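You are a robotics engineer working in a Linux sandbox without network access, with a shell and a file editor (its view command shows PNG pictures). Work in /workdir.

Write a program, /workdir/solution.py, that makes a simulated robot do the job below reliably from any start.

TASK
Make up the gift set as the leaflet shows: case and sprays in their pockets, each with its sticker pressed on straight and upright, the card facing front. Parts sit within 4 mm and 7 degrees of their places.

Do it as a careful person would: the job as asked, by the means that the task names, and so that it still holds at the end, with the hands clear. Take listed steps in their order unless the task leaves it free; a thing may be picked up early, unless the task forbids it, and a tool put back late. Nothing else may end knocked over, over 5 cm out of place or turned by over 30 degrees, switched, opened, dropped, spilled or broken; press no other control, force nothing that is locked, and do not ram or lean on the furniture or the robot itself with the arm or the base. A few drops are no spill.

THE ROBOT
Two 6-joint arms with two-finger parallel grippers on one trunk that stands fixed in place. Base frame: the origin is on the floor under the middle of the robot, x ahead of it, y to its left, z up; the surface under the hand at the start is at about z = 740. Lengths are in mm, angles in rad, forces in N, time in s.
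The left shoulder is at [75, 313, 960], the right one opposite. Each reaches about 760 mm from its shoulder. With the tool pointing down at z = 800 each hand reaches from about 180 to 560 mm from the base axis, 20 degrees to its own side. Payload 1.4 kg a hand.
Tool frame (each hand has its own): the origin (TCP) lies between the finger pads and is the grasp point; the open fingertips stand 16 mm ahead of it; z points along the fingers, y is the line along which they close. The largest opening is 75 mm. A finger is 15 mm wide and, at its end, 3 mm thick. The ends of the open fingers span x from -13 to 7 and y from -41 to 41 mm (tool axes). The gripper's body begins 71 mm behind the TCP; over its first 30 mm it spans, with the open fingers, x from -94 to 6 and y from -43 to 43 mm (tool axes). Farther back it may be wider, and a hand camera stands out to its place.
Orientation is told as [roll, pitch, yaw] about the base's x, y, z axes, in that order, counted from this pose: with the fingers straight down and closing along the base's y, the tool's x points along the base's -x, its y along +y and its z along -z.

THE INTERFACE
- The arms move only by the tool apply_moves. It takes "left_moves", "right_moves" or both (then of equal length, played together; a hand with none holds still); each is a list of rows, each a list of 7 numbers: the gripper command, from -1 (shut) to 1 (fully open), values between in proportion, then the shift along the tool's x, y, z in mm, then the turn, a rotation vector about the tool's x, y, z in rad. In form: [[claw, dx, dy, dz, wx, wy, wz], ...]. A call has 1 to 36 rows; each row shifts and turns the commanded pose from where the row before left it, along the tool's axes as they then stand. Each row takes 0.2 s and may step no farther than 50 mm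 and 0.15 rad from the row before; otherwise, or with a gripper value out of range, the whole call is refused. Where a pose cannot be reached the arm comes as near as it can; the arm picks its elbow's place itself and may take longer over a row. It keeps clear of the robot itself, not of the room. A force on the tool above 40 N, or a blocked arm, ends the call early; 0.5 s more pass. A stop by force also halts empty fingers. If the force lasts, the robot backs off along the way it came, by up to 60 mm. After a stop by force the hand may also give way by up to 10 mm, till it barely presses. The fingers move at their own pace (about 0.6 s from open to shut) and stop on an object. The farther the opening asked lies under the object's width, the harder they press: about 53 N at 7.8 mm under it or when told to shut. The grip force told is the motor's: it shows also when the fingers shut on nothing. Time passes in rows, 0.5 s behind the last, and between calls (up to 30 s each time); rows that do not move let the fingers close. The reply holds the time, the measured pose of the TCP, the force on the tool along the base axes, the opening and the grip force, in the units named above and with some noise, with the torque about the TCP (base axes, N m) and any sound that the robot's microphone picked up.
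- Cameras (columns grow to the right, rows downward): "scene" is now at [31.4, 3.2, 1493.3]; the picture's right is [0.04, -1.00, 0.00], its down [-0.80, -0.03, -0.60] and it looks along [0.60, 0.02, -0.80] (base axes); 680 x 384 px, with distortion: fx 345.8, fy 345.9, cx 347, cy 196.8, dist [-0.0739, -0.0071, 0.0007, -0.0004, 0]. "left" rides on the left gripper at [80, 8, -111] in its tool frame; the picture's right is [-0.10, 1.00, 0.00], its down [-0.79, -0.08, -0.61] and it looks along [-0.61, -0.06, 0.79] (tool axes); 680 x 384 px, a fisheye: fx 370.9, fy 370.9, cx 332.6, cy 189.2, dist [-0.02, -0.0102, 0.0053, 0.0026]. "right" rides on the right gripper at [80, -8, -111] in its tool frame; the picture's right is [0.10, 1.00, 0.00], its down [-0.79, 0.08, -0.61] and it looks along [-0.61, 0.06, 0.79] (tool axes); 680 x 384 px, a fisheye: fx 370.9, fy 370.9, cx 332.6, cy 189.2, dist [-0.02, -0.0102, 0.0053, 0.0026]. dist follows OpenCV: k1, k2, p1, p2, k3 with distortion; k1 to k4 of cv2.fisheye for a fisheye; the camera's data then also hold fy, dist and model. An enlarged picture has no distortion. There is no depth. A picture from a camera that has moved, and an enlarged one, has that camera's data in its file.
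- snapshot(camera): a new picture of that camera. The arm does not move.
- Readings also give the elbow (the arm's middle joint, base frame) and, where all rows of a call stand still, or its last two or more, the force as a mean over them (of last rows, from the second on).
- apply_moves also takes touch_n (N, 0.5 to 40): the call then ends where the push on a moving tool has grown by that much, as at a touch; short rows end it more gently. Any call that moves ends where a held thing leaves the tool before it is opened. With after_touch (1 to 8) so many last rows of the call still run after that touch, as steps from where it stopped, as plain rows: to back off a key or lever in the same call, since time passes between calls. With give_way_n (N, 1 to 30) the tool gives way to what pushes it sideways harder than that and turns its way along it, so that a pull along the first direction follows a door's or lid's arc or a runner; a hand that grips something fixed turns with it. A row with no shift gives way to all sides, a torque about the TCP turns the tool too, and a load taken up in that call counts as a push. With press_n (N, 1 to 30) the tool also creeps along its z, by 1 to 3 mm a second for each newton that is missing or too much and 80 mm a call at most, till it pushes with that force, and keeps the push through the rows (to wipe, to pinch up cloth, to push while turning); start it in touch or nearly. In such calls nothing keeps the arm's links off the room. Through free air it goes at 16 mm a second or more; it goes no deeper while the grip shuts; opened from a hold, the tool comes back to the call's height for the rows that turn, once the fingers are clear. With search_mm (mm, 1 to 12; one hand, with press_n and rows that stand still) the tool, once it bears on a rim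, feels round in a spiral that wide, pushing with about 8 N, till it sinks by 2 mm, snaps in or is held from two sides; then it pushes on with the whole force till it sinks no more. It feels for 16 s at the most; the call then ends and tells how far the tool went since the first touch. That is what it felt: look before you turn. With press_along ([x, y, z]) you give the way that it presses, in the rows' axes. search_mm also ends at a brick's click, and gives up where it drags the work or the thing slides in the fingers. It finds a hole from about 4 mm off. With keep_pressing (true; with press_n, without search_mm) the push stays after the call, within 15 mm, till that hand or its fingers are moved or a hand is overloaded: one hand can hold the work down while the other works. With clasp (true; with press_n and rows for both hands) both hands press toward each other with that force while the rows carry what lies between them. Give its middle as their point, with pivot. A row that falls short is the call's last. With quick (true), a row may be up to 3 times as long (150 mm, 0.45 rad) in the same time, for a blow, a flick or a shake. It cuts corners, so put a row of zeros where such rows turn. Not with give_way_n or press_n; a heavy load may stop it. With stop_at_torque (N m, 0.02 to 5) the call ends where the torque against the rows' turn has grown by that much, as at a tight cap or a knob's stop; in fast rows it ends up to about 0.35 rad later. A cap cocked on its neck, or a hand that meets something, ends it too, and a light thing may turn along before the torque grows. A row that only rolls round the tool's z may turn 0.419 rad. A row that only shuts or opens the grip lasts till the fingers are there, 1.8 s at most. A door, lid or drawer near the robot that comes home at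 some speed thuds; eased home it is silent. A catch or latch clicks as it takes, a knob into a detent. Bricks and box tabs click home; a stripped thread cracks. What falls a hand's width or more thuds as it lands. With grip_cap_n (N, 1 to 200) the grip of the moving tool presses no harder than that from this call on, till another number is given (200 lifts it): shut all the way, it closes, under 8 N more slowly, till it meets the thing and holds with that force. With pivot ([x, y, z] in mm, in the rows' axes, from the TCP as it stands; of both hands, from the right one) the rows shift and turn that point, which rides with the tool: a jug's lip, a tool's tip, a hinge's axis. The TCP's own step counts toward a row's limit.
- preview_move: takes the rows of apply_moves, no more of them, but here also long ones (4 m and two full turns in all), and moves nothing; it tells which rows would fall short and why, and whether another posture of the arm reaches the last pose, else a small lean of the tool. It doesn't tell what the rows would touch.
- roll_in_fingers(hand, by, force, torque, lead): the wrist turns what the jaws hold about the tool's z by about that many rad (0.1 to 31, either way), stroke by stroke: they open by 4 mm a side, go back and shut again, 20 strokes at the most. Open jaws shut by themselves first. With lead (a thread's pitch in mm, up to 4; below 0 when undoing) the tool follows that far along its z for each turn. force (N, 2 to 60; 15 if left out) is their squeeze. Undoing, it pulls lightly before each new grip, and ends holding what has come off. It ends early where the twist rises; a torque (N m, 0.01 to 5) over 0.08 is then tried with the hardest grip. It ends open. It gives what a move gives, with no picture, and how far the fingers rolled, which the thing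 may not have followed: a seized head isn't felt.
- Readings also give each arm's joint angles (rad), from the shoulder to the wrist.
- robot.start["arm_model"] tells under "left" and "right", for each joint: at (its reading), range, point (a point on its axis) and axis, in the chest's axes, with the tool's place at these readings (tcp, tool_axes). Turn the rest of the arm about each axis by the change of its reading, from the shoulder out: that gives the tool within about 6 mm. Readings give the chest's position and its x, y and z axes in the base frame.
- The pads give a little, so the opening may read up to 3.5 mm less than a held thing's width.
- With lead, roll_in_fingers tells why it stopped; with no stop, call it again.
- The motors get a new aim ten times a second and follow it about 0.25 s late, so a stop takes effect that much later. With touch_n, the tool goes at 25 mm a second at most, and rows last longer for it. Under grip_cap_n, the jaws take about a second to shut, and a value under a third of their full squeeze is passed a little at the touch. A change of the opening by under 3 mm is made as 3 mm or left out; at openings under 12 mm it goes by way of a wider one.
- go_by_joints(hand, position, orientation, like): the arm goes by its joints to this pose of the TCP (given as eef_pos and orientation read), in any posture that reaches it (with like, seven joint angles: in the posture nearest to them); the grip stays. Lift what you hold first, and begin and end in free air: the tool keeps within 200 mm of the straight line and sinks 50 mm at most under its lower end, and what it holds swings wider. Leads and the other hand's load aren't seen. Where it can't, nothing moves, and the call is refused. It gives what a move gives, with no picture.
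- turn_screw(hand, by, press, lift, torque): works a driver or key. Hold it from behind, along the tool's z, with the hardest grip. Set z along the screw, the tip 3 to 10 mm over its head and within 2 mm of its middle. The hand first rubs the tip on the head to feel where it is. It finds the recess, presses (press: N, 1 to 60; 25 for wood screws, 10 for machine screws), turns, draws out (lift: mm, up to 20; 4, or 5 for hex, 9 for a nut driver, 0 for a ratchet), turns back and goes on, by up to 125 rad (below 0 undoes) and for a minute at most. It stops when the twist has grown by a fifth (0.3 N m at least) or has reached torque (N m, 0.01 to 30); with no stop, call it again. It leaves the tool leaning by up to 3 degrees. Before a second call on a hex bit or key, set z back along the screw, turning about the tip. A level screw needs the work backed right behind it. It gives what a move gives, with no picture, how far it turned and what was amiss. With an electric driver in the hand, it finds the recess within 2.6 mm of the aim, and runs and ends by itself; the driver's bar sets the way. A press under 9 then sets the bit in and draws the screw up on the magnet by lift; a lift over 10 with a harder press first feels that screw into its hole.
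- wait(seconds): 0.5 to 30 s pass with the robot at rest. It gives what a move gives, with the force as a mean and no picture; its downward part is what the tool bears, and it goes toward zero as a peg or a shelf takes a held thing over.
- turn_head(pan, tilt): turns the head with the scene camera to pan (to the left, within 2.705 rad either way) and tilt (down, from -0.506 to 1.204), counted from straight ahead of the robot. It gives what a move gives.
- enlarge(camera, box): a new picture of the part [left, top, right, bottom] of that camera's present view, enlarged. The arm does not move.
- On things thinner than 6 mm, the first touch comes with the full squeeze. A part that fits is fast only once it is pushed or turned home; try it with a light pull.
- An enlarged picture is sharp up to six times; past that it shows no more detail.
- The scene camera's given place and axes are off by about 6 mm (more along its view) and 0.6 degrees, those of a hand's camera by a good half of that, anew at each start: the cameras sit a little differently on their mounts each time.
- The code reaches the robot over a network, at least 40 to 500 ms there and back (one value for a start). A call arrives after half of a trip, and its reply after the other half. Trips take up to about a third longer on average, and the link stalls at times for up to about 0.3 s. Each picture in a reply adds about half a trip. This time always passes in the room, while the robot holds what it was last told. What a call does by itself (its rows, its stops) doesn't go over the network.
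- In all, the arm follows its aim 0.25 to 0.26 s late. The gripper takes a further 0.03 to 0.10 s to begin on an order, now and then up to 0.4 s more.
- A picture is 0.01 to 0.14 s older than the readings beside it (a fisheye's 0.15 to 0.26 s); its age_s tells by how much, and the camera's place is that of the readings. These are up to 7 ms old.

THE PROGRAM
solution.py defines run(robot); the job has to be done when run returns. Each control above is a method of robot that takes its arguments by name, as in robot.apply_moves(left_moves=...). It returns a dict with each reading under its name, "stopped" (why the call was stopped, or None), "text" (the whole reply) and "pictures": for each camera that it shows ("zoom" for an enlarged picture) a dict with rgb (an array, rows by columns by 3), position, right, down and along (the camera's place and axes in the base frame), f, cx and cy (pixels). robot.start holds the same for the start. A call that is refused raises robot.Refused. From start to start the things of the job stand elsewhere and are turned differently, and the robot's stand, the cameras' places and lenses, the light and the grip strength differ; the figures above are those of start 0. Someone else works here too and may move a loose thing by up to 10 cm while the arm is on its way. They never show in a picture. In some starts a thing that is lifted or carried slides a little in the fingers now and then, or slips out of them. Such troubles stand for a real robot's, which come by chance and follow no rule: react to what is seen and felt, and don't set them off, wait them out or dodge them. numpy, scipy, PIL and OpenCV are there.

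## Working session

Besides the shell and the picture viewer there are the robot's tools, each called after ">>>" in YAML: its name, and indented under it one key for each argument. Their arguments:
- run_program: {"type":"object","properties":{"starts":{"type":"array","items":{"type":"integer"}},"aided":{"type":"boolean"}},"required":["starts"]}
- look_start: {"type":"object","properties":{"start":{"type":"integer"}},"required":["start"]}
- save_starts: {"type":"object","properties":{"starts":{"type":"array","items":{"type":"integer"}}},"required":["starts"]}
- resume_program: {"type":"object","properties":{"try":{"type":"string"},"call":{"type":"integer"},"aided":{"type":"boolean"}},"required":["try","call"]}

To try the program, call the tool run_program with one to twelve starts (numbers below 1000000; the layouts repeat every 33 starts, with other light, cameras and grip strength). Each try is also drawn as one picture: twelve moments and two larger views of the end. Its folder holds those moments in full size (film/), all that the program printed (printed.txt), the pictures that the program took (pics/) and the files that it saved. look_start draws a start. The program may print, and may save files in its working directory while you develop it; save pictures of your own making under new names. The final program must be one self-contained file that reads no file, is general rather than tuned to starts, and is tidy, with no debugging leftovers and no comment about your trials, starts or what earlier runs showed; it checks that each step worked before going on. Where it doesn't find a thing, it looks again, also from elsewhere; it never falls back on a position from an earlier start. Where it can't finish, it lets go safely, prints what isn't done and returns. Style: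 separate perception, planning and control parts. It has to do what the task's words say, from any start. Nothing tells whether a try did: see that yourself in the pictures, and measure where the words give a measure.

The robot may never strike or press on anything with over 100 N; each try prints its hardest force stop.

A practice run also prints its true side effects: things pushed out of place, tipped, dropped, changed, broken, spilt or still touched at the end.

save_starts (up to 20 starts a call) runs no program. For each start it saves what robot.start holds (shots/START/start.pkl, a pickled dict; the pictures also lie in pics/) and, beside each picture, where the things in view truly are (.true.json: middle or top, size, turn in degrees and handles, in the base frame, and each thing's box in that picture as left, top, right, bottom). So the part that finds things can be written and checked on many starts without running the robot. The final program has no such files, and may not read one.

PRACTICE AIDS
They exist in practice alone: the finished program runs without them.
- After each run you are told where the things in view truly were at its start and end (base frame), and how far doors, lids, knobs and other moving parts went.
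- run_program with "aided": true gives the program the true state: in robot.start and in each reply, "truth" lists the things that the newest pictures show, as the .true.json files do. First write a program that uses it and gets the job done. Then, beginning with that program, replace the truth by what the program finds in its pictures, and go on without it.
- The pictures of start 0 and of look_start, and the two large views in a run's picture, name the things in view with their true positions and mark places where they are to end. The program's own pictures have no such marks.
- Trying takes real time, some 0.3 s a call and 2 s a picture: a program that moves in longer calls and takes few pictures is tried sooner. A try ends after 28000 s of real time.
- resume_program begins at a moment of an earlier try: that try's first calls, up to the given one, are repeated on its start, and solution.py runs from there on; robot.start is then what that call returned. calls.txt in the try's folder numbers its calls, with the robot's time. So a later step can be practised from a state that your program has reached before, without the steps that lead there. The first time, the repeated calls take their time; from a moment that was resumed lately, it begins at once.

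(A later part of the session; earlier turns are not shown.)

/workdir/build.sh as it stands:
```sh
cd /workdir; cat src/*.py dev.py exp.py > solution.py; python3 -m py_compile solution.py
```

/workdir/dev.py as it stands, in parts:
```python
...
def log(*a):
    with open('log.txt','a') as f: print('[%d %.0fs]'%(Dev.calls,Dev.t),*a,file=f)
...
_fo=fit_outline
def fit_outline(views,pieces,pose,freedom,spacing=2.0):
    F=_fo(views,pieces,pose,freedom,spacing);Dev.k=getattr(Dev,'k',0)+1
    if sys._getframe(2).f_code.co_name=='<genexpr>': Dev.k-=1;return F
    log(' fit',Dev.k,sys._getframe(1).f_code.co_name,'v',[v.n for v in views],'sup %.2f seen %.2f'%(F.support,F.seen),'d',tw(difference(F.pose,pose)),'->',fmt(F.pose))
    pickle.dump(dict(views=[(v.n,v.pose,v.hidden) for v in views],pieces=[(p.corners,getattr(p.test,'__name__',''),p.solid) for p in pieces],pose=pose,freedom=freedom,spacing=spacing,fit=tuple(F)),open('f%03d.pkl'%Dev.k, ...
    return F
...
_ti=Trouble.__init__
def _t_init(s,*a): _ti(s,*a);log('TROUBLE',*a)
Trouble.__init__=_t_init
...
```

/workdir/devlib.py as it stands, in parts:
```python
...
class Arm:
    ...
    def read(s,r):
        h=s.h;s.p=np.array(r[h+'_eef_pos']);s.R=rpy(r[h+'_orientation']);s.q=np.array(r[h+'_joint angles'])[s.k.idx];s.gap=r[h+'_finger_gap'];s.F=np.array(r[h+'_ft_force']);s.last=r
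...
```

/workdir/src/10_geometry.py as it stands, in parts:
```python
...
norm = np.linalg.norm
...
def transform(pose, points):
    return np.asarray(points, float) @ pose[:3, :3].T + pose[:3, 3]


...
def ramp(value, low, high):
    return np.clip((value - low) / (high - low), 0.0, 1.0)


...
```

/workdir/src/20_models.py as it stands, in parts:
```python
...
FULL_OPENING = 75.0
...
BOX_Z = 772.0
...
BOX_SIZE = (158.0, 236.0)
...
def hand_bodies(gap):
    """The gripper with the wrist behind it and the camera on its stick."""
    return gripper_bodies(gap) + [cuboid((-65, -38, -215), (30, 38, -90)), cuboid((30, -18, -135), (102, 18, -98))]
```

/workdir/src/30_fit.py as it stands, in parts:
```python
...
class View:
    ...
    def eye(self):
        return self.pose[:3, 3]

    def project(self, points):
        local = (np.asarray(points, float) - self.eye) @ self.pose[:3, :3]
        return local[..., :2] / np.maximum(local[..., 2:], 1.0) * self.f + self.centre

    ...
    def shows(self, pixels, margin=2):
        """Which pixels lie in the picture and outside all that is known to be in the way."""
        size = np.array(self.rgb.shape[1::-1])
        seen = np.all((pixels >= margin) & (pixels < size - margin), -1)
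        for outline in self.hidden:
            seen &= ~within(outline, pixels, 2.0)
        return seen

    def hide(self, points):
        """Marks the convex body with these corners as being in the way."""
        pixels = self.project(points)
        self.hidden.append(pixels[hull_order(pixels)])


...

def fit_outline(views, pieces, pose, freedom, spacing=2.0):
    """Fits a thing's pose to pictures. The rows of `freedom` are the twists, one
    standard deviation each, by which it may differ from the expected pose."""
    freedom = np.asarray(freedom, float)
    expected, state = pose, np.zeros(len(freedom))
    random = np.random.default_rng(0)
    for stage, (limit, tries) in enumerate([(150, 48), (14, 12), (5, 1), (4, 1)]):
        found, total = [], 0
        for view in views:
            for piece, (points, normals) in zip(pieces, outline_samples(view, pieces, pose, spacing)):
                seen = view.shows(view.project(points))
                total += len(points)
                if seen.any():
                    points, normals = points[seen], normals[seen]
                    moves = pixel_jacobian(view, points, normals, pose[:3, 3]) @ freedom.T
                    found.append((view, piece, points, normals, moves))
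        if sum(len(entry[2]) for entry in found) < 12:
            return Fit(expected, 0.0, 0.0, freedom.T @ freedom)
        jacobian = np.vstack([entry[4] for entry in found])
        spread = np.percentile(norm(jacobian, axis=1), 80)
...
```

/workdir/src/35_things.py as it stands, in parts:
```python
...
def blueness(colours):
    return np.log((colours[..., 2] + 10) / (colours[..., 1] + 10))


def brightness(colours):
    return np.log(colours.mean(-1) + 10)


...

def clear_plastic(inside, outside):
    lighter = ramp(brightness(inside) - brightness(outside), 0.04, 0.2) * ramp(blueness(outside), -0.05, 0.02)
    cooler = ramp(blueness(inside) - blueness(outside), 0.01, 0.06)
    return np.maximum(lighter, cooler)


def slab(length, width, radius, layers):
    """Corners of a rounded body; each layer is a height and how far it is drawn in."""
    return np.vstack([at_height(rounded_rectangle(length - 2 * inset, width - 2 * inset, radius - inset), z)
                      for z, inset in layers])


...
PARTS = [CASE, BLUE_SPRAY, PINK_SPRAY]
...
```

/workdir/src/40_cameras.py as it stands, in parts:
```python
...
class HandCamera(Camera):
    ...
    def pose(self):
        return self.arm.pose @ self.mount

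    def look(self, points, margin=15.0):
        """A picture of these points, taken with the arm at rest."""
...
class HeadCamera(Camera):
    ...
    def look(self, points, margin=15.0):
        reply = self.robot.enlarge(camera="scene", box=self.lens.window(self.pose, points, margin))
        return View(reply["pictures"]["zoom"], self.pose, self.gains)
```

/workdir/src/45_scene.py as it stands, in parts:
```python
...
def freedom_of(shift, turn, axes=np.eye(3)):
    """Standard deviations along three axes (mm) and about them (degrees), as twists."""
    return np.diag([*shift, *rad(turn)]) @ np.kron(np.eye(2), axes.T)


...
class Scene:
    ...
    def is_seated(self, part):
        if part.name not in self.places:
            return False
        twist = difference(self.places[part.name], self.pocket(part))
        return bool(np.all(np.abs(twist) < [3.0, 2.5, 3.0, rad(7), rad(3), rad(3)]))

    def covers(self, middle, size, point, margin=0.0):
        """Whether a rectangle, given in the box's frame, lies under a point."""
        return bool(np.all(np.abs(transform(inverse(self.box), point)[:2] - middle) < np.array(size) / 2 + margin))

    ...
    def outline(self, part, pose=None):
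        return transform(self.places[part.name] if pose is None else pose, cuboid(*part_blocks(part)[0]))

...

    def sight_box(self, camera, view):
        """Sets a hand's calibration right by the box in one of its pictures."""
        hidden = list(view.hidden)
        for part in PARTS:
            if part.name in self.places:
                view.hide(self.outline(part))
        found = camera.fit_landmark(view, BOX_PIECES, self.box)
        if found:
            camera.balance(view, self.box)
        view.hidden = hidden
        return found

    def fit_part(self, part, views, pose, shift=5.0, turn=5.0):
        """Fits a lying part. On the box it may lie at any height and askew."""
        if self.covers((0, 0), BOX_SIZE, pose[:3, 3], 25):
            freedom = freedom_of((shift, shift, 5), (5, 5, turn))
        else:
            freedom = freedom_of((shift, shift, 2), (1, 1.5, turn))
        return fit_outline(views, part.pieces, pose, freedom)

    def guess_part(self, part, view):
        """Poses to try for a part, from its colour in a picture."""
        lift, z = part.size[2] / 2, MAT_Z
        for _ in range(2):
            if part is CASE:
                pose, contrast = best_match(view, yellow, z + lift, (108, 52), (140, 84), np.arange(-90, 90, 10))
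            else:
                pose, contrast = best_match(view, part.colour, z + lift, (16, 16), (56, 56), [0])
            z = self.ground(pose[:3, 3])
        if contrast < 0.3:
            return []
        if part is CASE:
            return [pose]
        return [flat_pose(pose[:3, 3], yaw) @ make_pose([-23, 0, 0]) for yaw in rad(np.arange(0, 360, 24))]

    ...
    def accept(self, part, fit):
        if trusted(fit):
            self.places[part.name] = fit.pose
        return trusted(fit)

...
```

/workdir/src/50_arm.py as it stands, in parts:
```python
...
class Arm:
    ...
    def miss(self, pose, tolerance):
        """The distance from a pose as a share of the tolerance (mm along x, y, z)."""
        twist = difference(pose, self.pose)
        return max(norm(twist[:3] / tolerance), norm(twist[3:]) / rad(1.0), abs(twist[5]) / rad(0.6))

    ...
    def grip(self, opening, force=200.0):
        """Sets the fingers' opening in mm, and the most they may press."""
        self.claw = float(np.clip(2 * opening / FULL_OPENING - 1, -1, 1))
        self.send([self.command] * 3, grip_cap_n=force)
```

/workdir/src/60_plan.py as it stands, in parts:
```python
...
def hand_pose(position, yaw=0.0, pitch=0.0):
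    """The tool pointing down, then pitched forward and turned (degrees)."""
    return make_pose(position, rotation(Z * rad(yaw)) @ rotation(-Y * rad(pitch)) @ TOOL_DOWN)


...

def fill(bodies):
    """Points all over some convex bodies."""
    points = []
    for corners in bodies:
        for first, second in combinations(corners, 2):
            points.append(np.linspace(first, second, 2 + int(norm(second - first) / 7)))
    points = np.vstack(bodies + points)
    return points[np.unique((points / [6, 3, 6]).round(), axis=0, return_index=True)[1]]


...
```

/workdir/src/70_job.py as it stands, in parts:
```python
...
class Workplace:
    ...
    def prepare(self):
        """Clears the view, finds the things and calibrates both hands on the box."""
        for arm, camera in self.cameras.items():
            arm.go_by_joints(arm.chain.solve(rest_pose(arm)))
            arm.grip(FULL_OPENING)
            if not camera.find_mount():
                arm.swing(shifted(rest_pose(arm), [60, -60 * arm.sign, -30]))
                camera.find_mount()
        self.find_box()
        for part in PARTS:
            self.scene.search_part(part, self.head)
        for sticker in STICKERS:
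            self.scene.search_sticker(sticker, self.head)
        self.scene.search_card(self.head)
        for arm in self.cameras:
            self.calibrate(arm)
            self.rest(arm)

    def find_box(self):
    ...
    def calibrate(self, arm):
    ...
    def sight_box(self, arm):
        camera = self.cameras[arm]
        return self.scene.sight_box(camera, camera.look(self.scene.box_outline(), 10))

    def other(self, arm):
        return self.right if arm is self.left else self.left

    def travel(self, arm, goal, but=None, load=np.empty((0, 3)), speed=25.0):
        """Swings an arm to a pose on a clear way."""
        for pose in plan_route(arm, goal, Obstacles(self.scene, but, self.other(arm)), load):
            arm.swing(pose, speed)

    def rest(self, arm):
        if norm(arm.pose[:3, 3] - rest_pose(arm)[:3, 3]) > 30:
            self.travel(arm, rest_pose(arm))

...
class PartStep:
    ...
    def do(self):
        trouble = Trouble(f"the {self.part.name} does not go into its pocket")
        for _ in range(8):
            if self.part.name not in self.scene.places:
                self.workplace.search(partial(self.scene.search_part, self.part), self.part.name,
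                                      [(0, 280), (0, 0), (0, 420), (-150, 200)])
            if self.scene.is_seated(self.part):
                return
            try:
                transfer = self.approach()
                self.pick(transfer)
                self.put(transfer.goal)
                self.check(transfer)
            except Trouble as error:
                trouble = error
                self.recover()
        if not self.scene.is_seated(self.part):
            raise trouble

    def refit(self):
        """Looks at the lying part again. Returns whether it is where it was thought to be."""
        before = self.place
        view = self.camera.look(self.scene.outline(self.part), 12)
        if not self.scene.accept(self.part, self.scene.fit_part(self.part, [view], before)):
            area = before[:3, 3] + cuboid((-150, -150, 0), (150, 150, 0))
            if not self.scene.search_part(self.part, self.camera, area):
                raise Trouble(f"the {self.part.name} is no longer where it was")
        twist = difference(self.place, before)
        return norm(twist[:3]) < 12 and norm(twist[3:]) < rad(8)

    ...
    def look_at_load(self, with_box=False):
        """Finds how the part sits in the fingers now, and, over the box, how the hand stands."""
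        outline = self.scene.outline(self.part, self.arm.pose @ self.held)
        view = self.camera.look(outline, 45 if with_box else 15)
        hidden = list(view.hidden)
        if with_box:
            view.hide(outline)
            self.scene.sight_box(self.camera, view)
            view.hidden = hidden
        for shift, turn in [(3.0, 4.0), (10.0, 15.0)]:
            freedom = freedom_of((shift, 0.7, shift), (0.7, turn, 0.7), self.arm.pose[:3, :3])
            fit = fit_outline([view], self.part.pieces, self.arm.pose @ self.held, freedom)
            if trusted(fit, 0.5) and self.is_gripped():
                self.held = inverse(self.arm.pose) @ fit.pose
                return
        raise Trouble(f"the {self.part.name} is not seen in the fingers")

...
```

View /workdir/pics/a.png

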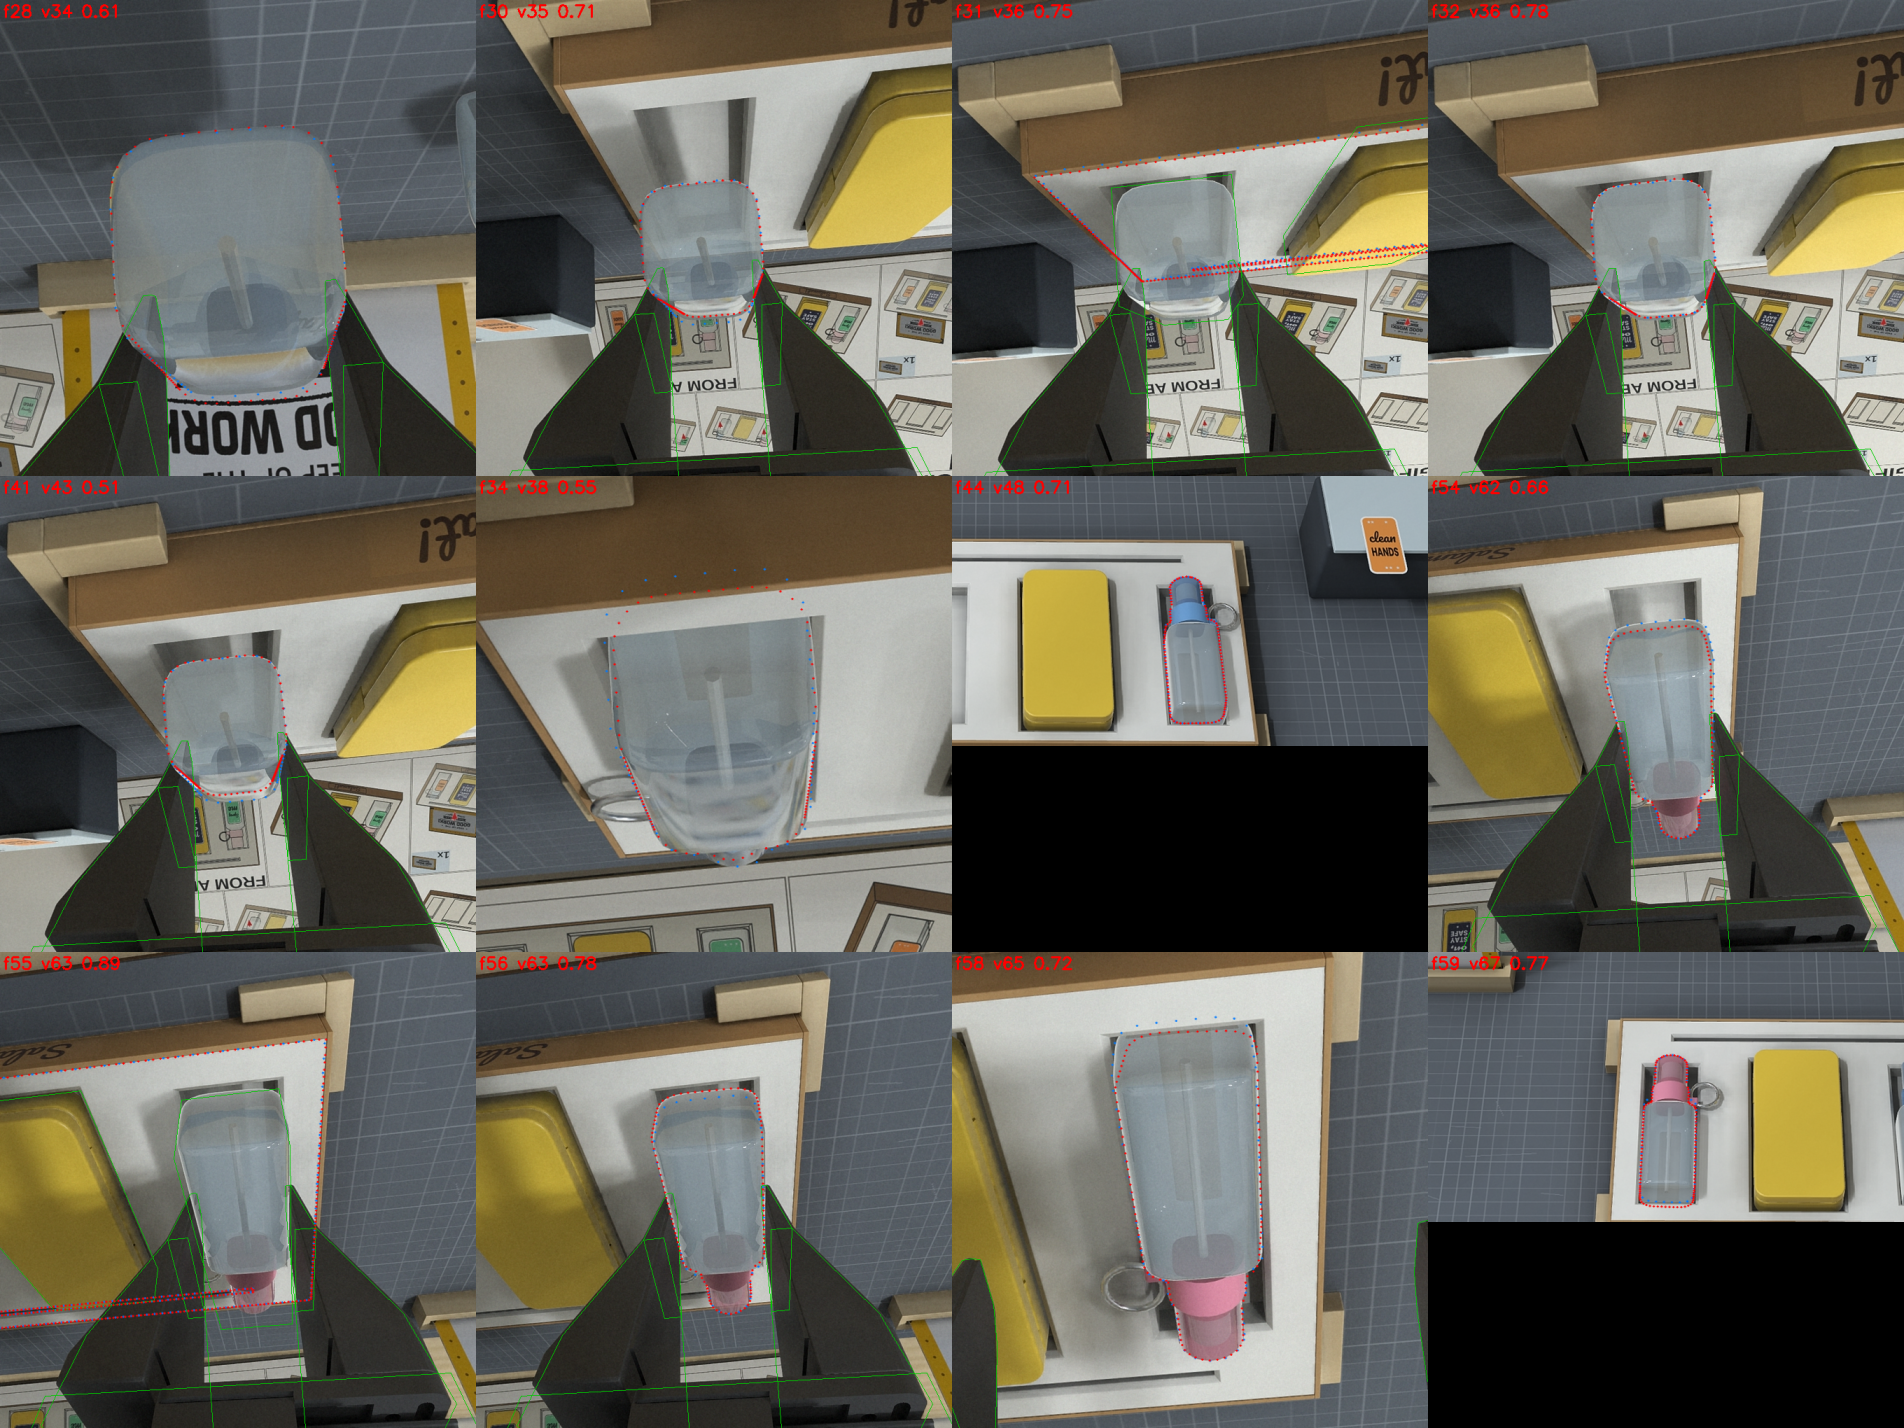

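```bash
cd /workdir && python3 - <<'E'
def sub(f,*pairs):
    s=open(f).read()
    for a,b in zip(pairs[::2],pairs[1::2]):
        assert s.count(a)==1,(f,a,s.count(a))
        s=s.replace(a,b)
    open(f,'w').write(s)
open('/workdir/ed.py','w').write('''def sub(f,*pairs):
    f='/workdir/'+f;s=open(f).read()
    for a,b in zip(pairs[::2],pairs[1::2]):
        assert s.count(a)==1,(f,a,s.count(a))
        s=s.replace(a,b)
    open(f,'w').write(s)
def between(f,a,b,new):
    f='/workdir/'+f;s=open(f).read();assert s.count(a)==1,(f,a,s.count(a));i=s.index(a);j=s.index(b,i+1) if b else len(s)
    open(f,'w').write(s[:i]+new+s[j:])
''')
from ed import *
sub('src/30_fit.py','def fit_outline(views, pieces, pose, freedom, spacing=2.0):','def fit_outline(views, pieces, pose, freedom, spacing=2.0, floor=-np.inf):',
'by which it may differ from the expected pose."""','by which it may differ from the expected pose.\n    What lies below the height `floor` is taken as hidden."""',
'seen = view.shows(view.project(points))\n','seen = view.shows(view.project(points)) & (points[:, 2] > floor)\n')
sub('dev.py','def fit_outline(views,pieces,pose,freedom,spacing=2.0):\n    F=_fo(views,pieces,pose,freedom,spacing)','def fit_outline(views,pieces,pose,freedom,spacing=2.0,floor=-np.inf):\n    F=_fo(views,pieces,pose,freedom,spacing,floor)','spacing=spacing,','spacing=spacing,floor=floor,',"_ti(s,*a);log('TROUBLE',*a)","_ti(s,*a);sys._getframe(1).f_code.co_name!='do' and log('TROUBLE',*a)")
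between('src/35_things.py','def clear_plastic','def slab','''def clear_plastic(inside, outside):
    lighter = ramp(brightness(inside) - brightness(outside), 0.02, 0.15)
    cooler = ramp(blueness(inside) - blueness(outside), 0.01, 0.06) * (0.6 + 0.4 * ramp(blueness(outside), -0.03, -0.1))
    return np.maximum(lighter, cooler)


''')
between('src/45_scene.py','    def fit_part','    def guess_part','''    def over_box(self, pose):
        return self.covers((0, 0), BOX_SIZE, pose[:3, 3], 25)

    def hide_nearer(self, view, point):
        """Marks the parts that lie between the camera and a point as being in the way."""
        for part in PARTS:
            if part.name in self.places:
                if norm(self.places[part.name][:2, 3] - view.eye[:2]) < norm(point[:2] - view.eye[:2]) - 25:
                    view.hide(self.outline(part))

    def fit_part(self, part, views, pose, shift=5.0, turn=5.0):
        """Fits a lying part. On the box it may lie at any height and askew."""
        if self.over_box(pose):
            return fit_outline(views, part.pieces, pose, freedom_of((shift, shift, 4), (2, 4, turn)), floor=BOX_Z + 1)
        return fit_outline(views, part.pieces, pose, freedom_of((shift, shift, 2), (1, 1.5, turn)))

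''')
sub('src/45_scene.py','''        if self.covers((0, 0), BOX_SIZE, pose[:3, 3], 25):
            return pose''','''        if self.over_box(pose):
            return pose''')
sub('src/60_plan.py','def fill(bodies):','''def watching_pose(scene):
    """A pose from which the right hand's camera sees the box from the side."""
    return scene.box @ hand_pose([-45, -215, 130], 85, 45)


def fill(bodies):''')
sub('src/70_job.py','''    def other(self, arm):''','''    def watch_from_side(self):
        """Places the right hand so that its camera sees what the left one does over the box."""
        if self.right.miss(watching_pose(self.scene), (15, 15, 15)) > 5:
            self.travel(self.right, watching_pose(self.scene))
            self.right.grip(FULL_OPENING)
            self.sight_box(self.right)
            self.sight_box(self.right)

    def side_view(self, points, margin=15.0):
        view = self.cameras[self.right].look(points, margin)
        self.scene.hide_nearer(view, np.mean(points, 0))
        for body in hand_bodies(self.left.gap):
            view.hide(transform(self.left.pose, body))
        return view

    def other(self, arm):''',
'''            self.calibrate(arm)
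            self.rest(arm)
''','''            self.calibrate(arm)
            self.rest(arm)
''',
'''            if self.scene.is_seated(self.part):
                return
            try:
''','''            if self.scene.is_seated(self.part):
                return
            try:
                self.workplace.watch_from_side()
''',
'''        view = self.camera.look(self.scene.outline(self.part), 12)
        if not self.scene.accept(self.part, self.scene.fit_part(self.part, [view], before)):''','''        views = [self.camera.look(self.scene.outline(self.part), 12)]
        if self.scene.over_box(before):
            views.append(self.workplace.side_view(self.scene.outline(self.part)))
        if not self.scene.accept(self.part, self.scene.fit_part(self.part, views, before)):''',
'''        view = self.camera.look(outline, 45 if with_box else 15)
        hidden = list(view.hidden)
        if with_box:
            view.hide(outline)
            self.scene.sight_box(self.camera, view)
            view.hidden = hidden
''','''        views = [self.camera.look(outline, 45 if with_box else 15)]
        if with_box:
            self.scene.sight_box(self.camera, views[0], outline)
            views.append(self.workplace.side_view(outline))
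''','fit = fit_outline([view], self.part.pieces','fit = fit_outline(views, self.part.pieces')
sub('src/45_scene.py','def sight_box(self, camera, view):','def sight_box(self, camera, view, *in_the_way):','''        hidden = list(view.hidden)
        for part in PARTS:
            if part.name in self.places:
                view.hide(self.outline(part))
''','''        hidden = list(view.hidden)
        for body in [*in_the_way, *(self.outline(part) for part in PARTS if part.name in self.places)]:
            view.hide(body)
''')
E
cat > lg.sh <<'E'
# lg.sh RUN pattern
grep -E "$2" runs/$1*/log.txt | sed 's/^runs\/[0-9]*_start//; s/\/log.txt//; s/  */ /g; s/\[ /[/g' | cut -c1-${3:-170}
E
sh build.sh
```

```text
(no output)
```

>>> run_program:
  starts: [5,0]
  aided: true

```text
start 5: the program ran to its end; ended at 621 s after 320 calls; force stops 0; side effects: none; picture: runs/026_start5/film.png
truly, at the start (base frame, mm): yellow mask case middle [490.0, 142.0, 759.0], turned -88.0 degrees; pink pocket spray middle [503.0, 337.0, 765.0], turned 28.0 degrees; blue pocket spray middle [496.0, 219.0, 765.0], turned -86.0 degrees; navy sticker middle [556.0, -310.0, 814.0], turned -90.0 degrees; green sticker middle [543.0, -370.0, 814.0], turned -90.0 degrees; orange sticker middle [543.0, -250.0, 814.0], turned -90.0 degrees; yellow greeting card middle [628.0, 240.0, 811.0], turned -90.0 degrees; pen pot middle [-15.0, 580.0, 799.0], turned 180.0 degrees; sticker peel block middle [572.0, -310.0, 781.0], turned -90.0 degrees
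truly, at the end (base frame, mm): yellow mask case middle [488.0, -45.0, 774.0], turned -90.0 degrees; pink pocket spray middle [488.0, 30.0, 777.0], turned -90.0 degrees; blue pocket spray middle [481.0, 215.0, 765.0], turned -89.0 degrees; navy sticker middle [556.0, -310.0, 814.0], turned -90.0 degrees; green sticker middle [543.0, -370.0, 814.0], turned -90.0 degrees; orange sticker middle [543.0, -250.0, 814.0], turned -90.0 degrees; yellow greeting card middle [627.0, 240.0, 811.0], turned -90.0 degrees; sticker peel block middle [572.0, -310.0, 781.0], turned -90.0 degrees; gift box middle [500.0, -45.0, 760.0], turned -90.0 degrees; gift set board middle [545.0, -45.0, 753.0], turned -90.0 degrees; pen pot middle [-15.0, 580.0, 799.0], turned 180.0 degrees; gift set leaflet middle [811.0, -62.0, 873.0], turned -89.0 degrees
FAILED the blue spray is not seen in the fingers

start 0: the program ran to its end; ended at 518 s after 319 calls; force stops 0; side effects: none; picture: runs/026_start0/film.png
truly, at the start (base frame, mm): yellow mask case middle [494.0, 172.0, 759.0], turned 89.0 degrees; pink pocket spray middle [499.0, 347.0, 765.0], turned -95.0 degrees; blue pocket spray middle [476.0, 260.0, 765.0], turned 73.0 degrees; navy sticker middle [556.0, -260.0, 814.0], turned -90.0 degrees; green sticker middle [543.0, -320.0, 814.0], turned -90.0 degrees; orange sticker middle [543.0, -200.0, 814.0], turned -90.0 degrees; yellow greeting card middle [627.0, 290.0, 811.0], turned -90.0 degrees; pen pot middle [-15.0, 630.0, 799.0], turned 180.0 degrees; sticker peel block middle [572.0, -260.0, 781.0], turned -90.0 degrees
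truly, at the end (base frame, mm): yellow mask case middle [489.0, 3.0, 774.0], turned 90.0 degrees; pink pocket spray middle [489.0, 79.0, 777.0], turned -90.0 degrees; blue pocket spray middle [474.0, 245.0, 765.0], turned -28.0 degrees; navy sticker middle [556.0, -260.0, 814.0], turned -90.0 degrees; green sticker middle [543.0, -320.0, 814.0], turned -90.0 degrees; orange sticker middle [543.0, -200.0, 814.0], turned -90.0 degrees; yellow greeting card middle [627.0, 290.0, 811.0], turned -90.0 degrees; sticker peel block middle [572.0, -260.0, 781.0], turned -90.0 degrees; gift box middle [500.0, 4.0, 760.0], turned -90.0 degrees; gift set board middle [545.0, 5.0, 753.0], turned -90.0 degrees; pen pot middle [-15.0, 630.0, 799.0], turned 180.0 degrees; gift set leaflet middle [815.0, 2.0, 873.0], turned -89.0 degrees
FAILED the blue spray is not seen in the fingers
```

```bash
cd /workdir && sh lg.sh 026 'TRUE|TROUB|STOP|approach \[' 135
```

```text
0:[46 60s] refit TRUE [-6. 167. -13.] yaw 179 tilt 0 | believed [-5.6 167.7 -14.1] rpy[0.3 0.2 -1.1]
0:[48 62s] refit TRUE [-6. 167. -13.] yaw 179 tilt 0 | believed [-5. 166.9 -14.4] rpy[0.3 0.2 -0.7]
0:[49 64s] approach [-3.4 0. 18.2] rpy[180. 20. 180.] goal [504. -2.6 774. ] rpy[0. 0. -0.5]
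0:[52 68s] look_at_load TRUE [-5. 168. 26.] yaw 179 tilt 0 | believed [-4.1 167.1 24.8] rpy[0.3 0.4 -0.6] held [5.2 -0.1 17.7] rpy[-179
0:[56 71s] look_at_load TRUE [-14. 1. 40.] yaw 180 tilt 0 | believed [-13.7 1.2 39.4] rpy[-0.7 0. 0.3] held [5. -0.1 18. ] rpy[179.3 -2
0:[59 74s] look_at_load TRUE [-16. 0. 14.] yaw 179 tilt 2 | believed [-16.9 0.1 12.8] rpy[0.9 0.6 -0.8] held [5. -0.2 18.2] rpy[179.5 -
0:[69 85s] refit TRUE [-11. -1. 2.] yaw 180 tilt 0 | believed [-10.5 -0.8 1.5] rpy[-1. 0.2 0.2]
0:[72 102s] refit TRUE [-26.2 247.8 -7. ] yaw 163 tilt 0 | believed [-24.7 249.5 -8.4] rpy[-0.3 -0.1 162.4]
0:[74 104s] refit TRUE [-26.2 247.8 -7. ] yaw 163 tilt 0 | believed [-24.3 250. -9. ] rpy[-0.4 -0.2 162.3]
0:[75 106s] approach [-15. 0. 14.5] rpy[180. 0. -0.] goal [492.1 245.7 765. ] rpy[0. 0. 59.5]
0:[78 110s] look_at_load TRUE [-26.2 248.8 30. ] yaw 163 tilt 0 | believed [-26.8 250.3 29. ] rpy[-0.3 -0.3 162.5] held [19.1 -0.3 13.5
0:[82 117s] look_at_load TRUE [-28.5 249.8 18. ] yaw 60 tilt 1 | believed [-28. 249.8 17.5] rpy[0.6 0.2 60.2] held [18.9 -0.3 13.7] rpy
0:[85 118s] look_at_load TRUE [-28.5 246.8 0. ] yaw 60 tilt 1 | believed [-27.6 247.6 -0.7] rpy[0.9 0.4 59.8] held [18.8 -0.4 13.8] rpy
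0:[92 126s] refit TRUE [-26.5 247.8 -7. ] yaw 60 tilt 0 | believed [-24.5 247.8 -7.2] rpy[-0.6 -1. 59.9]
0:[95 138s] refit TRUE [-26.5 247.8 -7. ] yaw 60 tilt 0 | believed [-25.6 248.2 -7.9] rpy[0.4 0.5 59.9]
0:[97 140s] refit TRUE [-26.5 247.8 -7. ] yaw 60 tilt 0 | believed [-25.5 248.4 -10.7] rpy[0.5 4.3 60.2]
0:[98 142s] approach [-20.7 0. 14.5] rpy[180. 35. 180.] goal [503.2 -84.6 777. ] rpy[0. 0. -0.5]
0:[101 145s] look_at_load TRUE [-27.5 247.8 30. ] yaw 60 tilt 1 | believed [-24.4 249.5 27.4] rpy[1. 3.3 60.2] held [-7.7 -0.2 23.3] rp
0:[106 152s] TROUBLE the blue spray is not seen in the fingers
0:[123 189s] refit TRUE [-28.5 247.8 -7. ] yaw 60 tilt 0 | believed [-28. 247.9 -8.5] rpy[0.1 0.6 60.2]
0:[125 191s] refit TRUE [-28.5 247.8 -7. ] yaw 60 tilt 0 | believed [-27.8 248.8 -10.8] rpy[0.5 4.3 60.5]
0:[126 194s] approach [-20.7 0. 14.5] rpy[180. 35. 180.] goal [503.2 -84.6 777. ] rpy[0. 0. -0.5]
0:[130 197s] look_at_load TRUE [-28.6 247.6 32. ] yaw 61 tilt 1 | believed [-26.2 248.9 29.2] rpy[1. 3.2 59.9] held [-8.6 -0.6 23. ] rp
0:[134 203s] TROUBLE the blue spray is not seen in the fingers
0:[151 239s] refit TRUE [-29.5 246.8 -7. ] yaw 60 tilt 0 | believed [-29.2 246.9 -8.5] rpy[0.2 0.5 60.3]
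0:[153 241s] refit TRUE [-29.5 246.8 -7. ] yaw 60 tilt 0 | believed [-28.3 246.9 -9.6] rpy[0.4 3.4 60.4]
0:[154 243s] approach [-20.7 0. 14.5] rpy[180. 35. 180.] goal [503.2 -84.6 777. ] rpy[0. 0. -0.5]
0:[158 247s] look_at_load TRUE [-26.6 244.6 32. ] yaw 61 tilt 0 | believed [-23.9 245.8 31.5] rpy[0.9 0.3 60.5] held [-9.1 -0.3 21.2] r
0:[163 253s] TROUBLE the blue spray is not seen in the fingers
0:[179 290s] refit TRUE [-27.6 242.6 -7. ] yaw 61 tilt 0 | believed [-26.2 242.7 -8.5] rpy[0.1 0.5 60.9]
0:[181 291s] refit TRUE [-27.6 242.6 -7. ] yaw 61 tilt 0 | believed [-26.4 244. -10.9] rpy[0.6 4.3 61.2]
0:[182 294s] approach [-20.7 0. 14.5] rpy[180. 35. 180.] goal [503.2 -84.6 777. ] rpy[0. 0. -0.5]
0:[186 297s] look_at_load TRUE [-28.6 242.6 32. ] yaw 61 tilt 1 | believed [-25.7 243.9 29.7] rpy[1.2 3.3 61. ] held [-7.7 -0.4 22.3] r
0:[190 303s] TROUBLE the blue spray is not seen in the fingers
0:[207 339s] refit TRUE [-26.6 242.6 -7. ] yaw 61 tilt 0 | believed [-25.5 243. -8.4] rpy[0.1 0.4 61.2]
0:[209 341s] refit TRUE [-26.6 242.6 -7. ] yaw 61 tilt 0 | believed [-25.6 244.4 -10.9] rpy[0.6 4.2 61.5]
0:[212 345s] approach [-20.7 0. 14.5] rpy[180. 35. 180.] goal [503.2 -84.6 777. ] rpy[0. 0. -0.5]
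0:[215 348s] look_at_load TRUE [-28.6 243.6 30. ] yaw 61 tilt 0 | believed [-25.6 245.8 29.7] rpy[0.8 0.4 60.8] held [-11.3 -0.6 23.2] 
0:[220 354s] TROUBLE the blue spray is not seen in the fingers
0:[236 391s] refit TRUE [-29.6 242.6 -7. ] yaw 61 tilt 0 | believed [-28.8 243. -8.2] rpy[0.4 0.4 61.4]
0:[238 392s] refit TRUE [-29.6 242.6 -7. ] yaw 61 tilt 0 | believed [-29.4 244.6 -11.5] rpy[0.7 4.2 61.5]
0:[240 396s] approach [-20.7 0. 14.5] rpy[180. 35. 180.] goal [503.2 -84.6 777. ] rpy[0. 0. -0.5]
0:[244 400s] look_at_load TRUE [-32.6 243.6 32. ] yaw 61 tilt 1 | believed [-29.9 246.1 31.4] rpy[0.9 0.4 61. ] held [-11. -0.5 21.6] r
0:[249 406s] TROUBLE the blue spray is not seen in the fingers
0:[266 444s] refit TRUE [-33.6 244.6 -7. ] yaw 61 tilt 0 | believed [-32.7 244.3 -8.2] rpy[0.4 0.5 61.4]
0:[269 446s] refit TRUE [-33.6 244.6 -7. ] yaw 61 tilt 0 | believed [-32. 245.1 -10.6] rpy[0.4 4.2 61.7]
0:[271 449s] approach [-20.7 0. 14.5] rpy[180. 35. 180.] goal [503.2 -84.6 777. ] rpy[0. 0. -0.5]
0:[275 452s] look_at_load TRUE [-32.6 243.5 31. ] yaw 62 tilt 0 | believed [-29.3 244.7 30.4] rpy[0.4 0.7 61.4] held [-9.2 -0.4 23.1] r
0:[280 459s] TROUBLE the blue spray is not seen in the fingers
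0:[288 480s] refit TRUE [-0.3 349.5 -7. ] yaw -5 tilt 0 | believed [2.2 353.7 -7.1] rpy[0.7 -0.2 -5.3]
0:[290 482s] refit TRUE [-0.3 349.5 -7. ] yaw -5 tilt 0 | believed [0.5 353.7 -10.4] rpy[1.1 -0.4 -5.2]
0:[292 485s] approach [-16.7 0. 15.1] rpy[180. 10. 180.] goal [504.7 79.4 777. ] rpy[0. 0. -0.5]
0:[295 489s] look_at_load TRUE [-0.5 352.5 30. ] yaw -4 tilt 0 | believed [1.5 354.2 29.3] rpy[0.7 -0.1 -4.7] held [-15.1 -0.2 15.8] rp
0:[299 493s] look_at_load TRUE [-15. 82.5 45. ] yaw 0 tilt 1 | believed [-15.2 83.2 45.3] rpy[-0.4 0.5 0.3] held [-14.9 -0.4 15.8] rpy[
0:[302 496s] look_at_load TRUE [-13.9 81.5 24. ] yaw -1 tilt 1 | believed [-14. 81.4 24.5] rpy[0.3 -0.3 -0.7] held [-15. -0.3 15.9] rpy
0:[318 513s] refit TRUE [-11. 82.5 5. ] yaw 0 tilt 0 | believed [-10.6 82.9 4.9] rpy[-0.3 -0. -0. ]
5:[46 72s] refit TRUE [-10. 187. -13.] yaw 2 tilt 0 | believed [-10.9 188.3 -12.8] rpy[0.4 -0. 2.1]
5:[50 74s] refit TRUE [59. 185. -13.] yaw 2 tilt 0 | believed [56.6 185.4 -12.9] rpy[0.2 0. 2.7]
5:[54 85s] refit TRUE [59. 185. -13.] yaw 2 tilt 0 | believed [57.1 185.6 -13.2] rpy[0.3 -0.1 2.7]
5:[56 87s] refit TRUE [59. 185. -13.] yaw 2 tilt 0 | believed [56.8 185.4 -13.3] rpy[0.3 -0.1 2.7]
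5:[57 90s] approach [-4.2 0. 18.1] rpy[180. 25. 180.] goal [499. -38.5 774. ] rpy[0. 0. 0.3]
5:[60 94s] look_at_load TRUE [57. 185. 24.] yaw 2 tilt 1 | believed [55.7 185.3 23.7] rpy[0.4 0.4 2.7] held [6.9 -0. 18.8] rpy[-179.6 -
5:[64 98s] look_at_load TRUE [-13. 0. 39.] yaw 0 tilt 0 | believed [-12.6 0. 39. ] rpy[-1. 0.3 0.1] held [6. 0. 18.7] rpy[179.1 -25.3 1
5:[67 101s] look_at_load TRUE [-15. 2. 14.] yaw -1 tilt 2 | believed [-14.3 2.5 14.3] rpy[0.8 0.4 -0.6] held [6. -0. 18.8] rpy[179.5 -2
5:[79 117s] refit TRUE [-12. 0. 2.] yaw 0 tilt 0 | believed [-11. 0.3 1.6] rpy[0.3 0.5 -0.3]
5:[82 128s] refit TRUE [-4.5 271.5 -7. ] yaw 4 tilt 0 | believed [-6.1 273. -6.3] rpy[0.8 1.1 4.5]
5:[84 130s] refit TRUE [-4.5 271.5 -7. ] yaw 4 tilt 0 | believed [-5.9 272.5 -6.1] rpy[0.4 -0.1 4.2]
5:[85 133s] approach [-22.1 0. 13.3] rpy[180. 45. 180.] goal [499.4 -120.5 777. ] rpy[0. 0. 0.3]
5:[88 137s] look_at_load TRUE [-7.5 271.5 30. ] yaw 4 tilt 1 | believed [-8.3 273.4 33. ] rpy[1. -1.5 5.4] held [-4.7 1.1 22. ] rpy[-17
5:[92 145s] TROUBLE the blue spray is not seen in the fingers
5:[108 187s] refit TRUE [-5.5 270.5 -7. ] yaw 4 tilt 0 | believed [-6.2 272.2 -5.8] rpy[0.6 0.9 4.5]
5:[110 189s] refit TRUE [-5.5 270.5 -7. ] yaw 4 tilt 0 | believed [-6.5 271.2 -5.4] rpy[0.6 -0.3 4.2]
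5:[111 192s] approach [-22.1 0. 13.3] rpy[180. 45. 180.] goal [499.4 -120.5 777. ] rpy[0. 0. 0.3]
5:[114 196s] look_at_load TRUE [-8.5 270.5 30. ] yaw 4 tilt 1 | believed [-9.3 270.4 33.5] rpy[0.7 -1.5 3.4] held [-5.3 -0.4 22.7] rpy[
5:[119 203s] TROUBLE the blue spray is not seen in the fingers
5:[135 244s] refit TRUE [-8.5 270.5 -7. ] yaw 4 tilt 0 | believed [-7.6 272. -4.5] rpy[0.4 -0.5 4.5]
5:[137 247s] refit TRUE [-8.5 270.5 -7. ] yaw 4 tilt 0 | believed [-8.4 270.6 -5.4] rpy[0.9 -0.3 3.7]
5:[139 251s] approach [-22.1 0. 13.3] rpy[180. 45. 180.] goal [499.4 -120.5 777. ] rpy[0. 0. 0.3]
5:[142 254s] look_at_load TRUE [-11.5 271.5 30. ] yaw 4 tilt 1 | believed [-11.4 272.3 33.1] rpy[1.1 -1.7 4.3] held [-11.4 0.3 24.3] rp
5:[147 262s] TROUBLE the blue spray is not seen in the fingers
5:[164 304s] refit TRUE [-10.1 269.5 -7. ] yaw 1 tilt 0 | believed [-9.2 270.9 -4.5] rpy[0.3 0.3 1.3]
5:[166 306s] refit TRUE [-10.1 269.5 -7. ] yaw 1 tilt 0 | believed [-10.5 269.9 -4.8] rpy[0.6 -0.4 1. ]
5:[167 309s] approach [-22.1 0. 13.3] rpy[180. 45. 180.] goal [499.4 -120.5 777. ] rpy[0. 0. 0.3]
5:[170 313s] look_at_load TRUE [-12.1 269.5 31. ] yaw 1 tilt 1 | believed [-12.4 270. 33.5] rpy[0.7 0. 1. ] held [-4.5 0.1 23.7] rpy[-1
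5:[175 320s] TROUBLE the blue spray is not seen in the fingers
5:[191 361s] refit TRUE [-9.1 270.5 -7. ] yaw 1 tilt 0 | believed [-7.9 272.3 -3.1] rpy[0.3 -0.8 1.7]
5:[193 363s] refit TRUE [-9.1 270.5 -7. ] yaw 1 tilt 0 | believed [-9.3 270.8 -3.3] rpy[0.7 -0.8 1.3]
5:[194 366s] approach [-22.1 0. 13.3] rpy[180. 45. 180.] goal [499.4 -120.5 777. ] rpy[0. 0. 0.3]
5:[197 370s] look_at_load TRUE [-13.1 270.5 30. ] yaw 1 tilt 1 | believed [-13.4 270.9 32.4] rpy[1. 1.2 1.5] held [-2. 0.1 24.7] rpy[-1
5:[202 378s] TROUBLE the blue spray is not seen in the fingers
5:[218 419s] refit TRUE [-11.1 270.5 -7. ] yaw 1 tilt 0 | believed [-9.8 271.6 -2.9] rpy[0.4 0.4 1.8]
5:[220 421s] refit TRUE [-11.1 270.5 -7. ] yaw 1 tilt 0 | believed [-10.6 271. -3.6] rpy[0.7 -0.8 1.6]
5:[221 424s] approach [-22.1 0. 13.3] rpy[180. 45. 180.] goal [499.4 -120.5 777. ] rpy[0. 0. 0.3]
5:[225 428s] look_at_load TRUE [-14.1 269.5 31. ] yaw 1 tilt 1 | believed [-13.9 271.3 35.5] rpy[0.8 -1.4 2.6] held [-5.4 0.9 23.9] rpy
5:[229 434s] TROUBLE the blue spray is not seen in the fingers
5:[245 477s] refit TRUE [-14.1 269.5 -7. ] yaw 1 tilt 0 | believed [-12. 269.6 -1.7] rpy[0.6 -0.1 1.7]
5:[247 479s] refit TRUE [-14.1 269.5 -7. ] yaw 1 tilt 0 | believed [-12.5 269.5 -2. ] rpy[0.7 -1.1 1.5]
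5:[248 482s] approach [-22.1 0. 13.3] rpy[180. 45. 180.] goal [499.4 -120.5 777. ] rpy[0. 0. 0.3]
5:[251 486s] look_at_load TRUE [-16.1 268.5 32. ] yaw 1 tilt 1 | believed [-16.1 269.9 35.5] rpy[0.8 0.4 2.2] held [-1.7 0.6 25.3] rpy[
5:[256 494s] TROUBLE the blue spray is not seen in the fingers
5:[272 536s] refit TRUE [-16.1 268.5 -7. ] yaw 1 tilt 0 | believed [-15.6 268.8 -1.8] rpy[0.8 -1.7 1.1]
5:[274 539s] refit TRUE [-16.1 268.5 -7. ] yaw 1 tilt 0 | believed [-14.4 268.5 -1.6] rpy[1. -1.1 1.1]
5:[277 544s] approach [-22.1 0. 13.3] rpy[180. 45. 180.] goal [499.4 -120.5 777. ] rpy[0. 0. 0.3]
5:[280 548s] look_at_load TRUE [-19.1 269.5 31. ] yaw 1 tilt 1 | believed [-18.8 268.9 34.8] rpy[0.8 1. 1.5] held [-0.4 0. 25.4] rpy[-1
5:[285 556s] TROUBLE the blue spray is not seen in the fingers
5:[294 582s] refit TRUE [-3.6 378.5 -7. ] yaw 118 tilt 0 | believed [-8.1 381.6 -9.1] rpy[-0. -0.6 117.1]
5:[297 585s] refit TRUE [-3.6 378.5 -7. ] yaw 118 tilt 0 | believed [-9. 381.7 -9.2] rpy[-0. -0.3 117.1]
5:[299 589s] approach [-16.7 0. 15.1] rpy[180. 10. 180.] goal [498.6 43.5 777. ] rpy[0. 0. 0.3]
5:[303 593s] look_at_load TRUE [-3.6 379.5 33. ] yaw 118 tilt 1 | believed [-9. 381.6 31.3] rpy[0. -0.5 117.2] held [-14.4 -0. 18.1] rp
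5:[306 599s] look_at_load TRUE [-15. 80.5 47. ] yaw 0 tilt 2 | believed [-15.1 81.3 47.5] rpy[-0.1 1.6 -0.1] held [-14.4 0.1 16.7] rpy[
5:[309 602s] look_at_load TRUE [-13. 81.5 24. ] yaw 0 tilt 2 | believed [-12.7 82. 24.1] rpy[0.9 -0.1 -0.3] held [-14.3 0. 17.2] rpy[17
5:[319 614s] refit TRUE [-12. 82.5 5. ] yaw 0 tilt 0 | believed [-11.3 83. 4.9] rpy[0.5 0.2 0.1]
```

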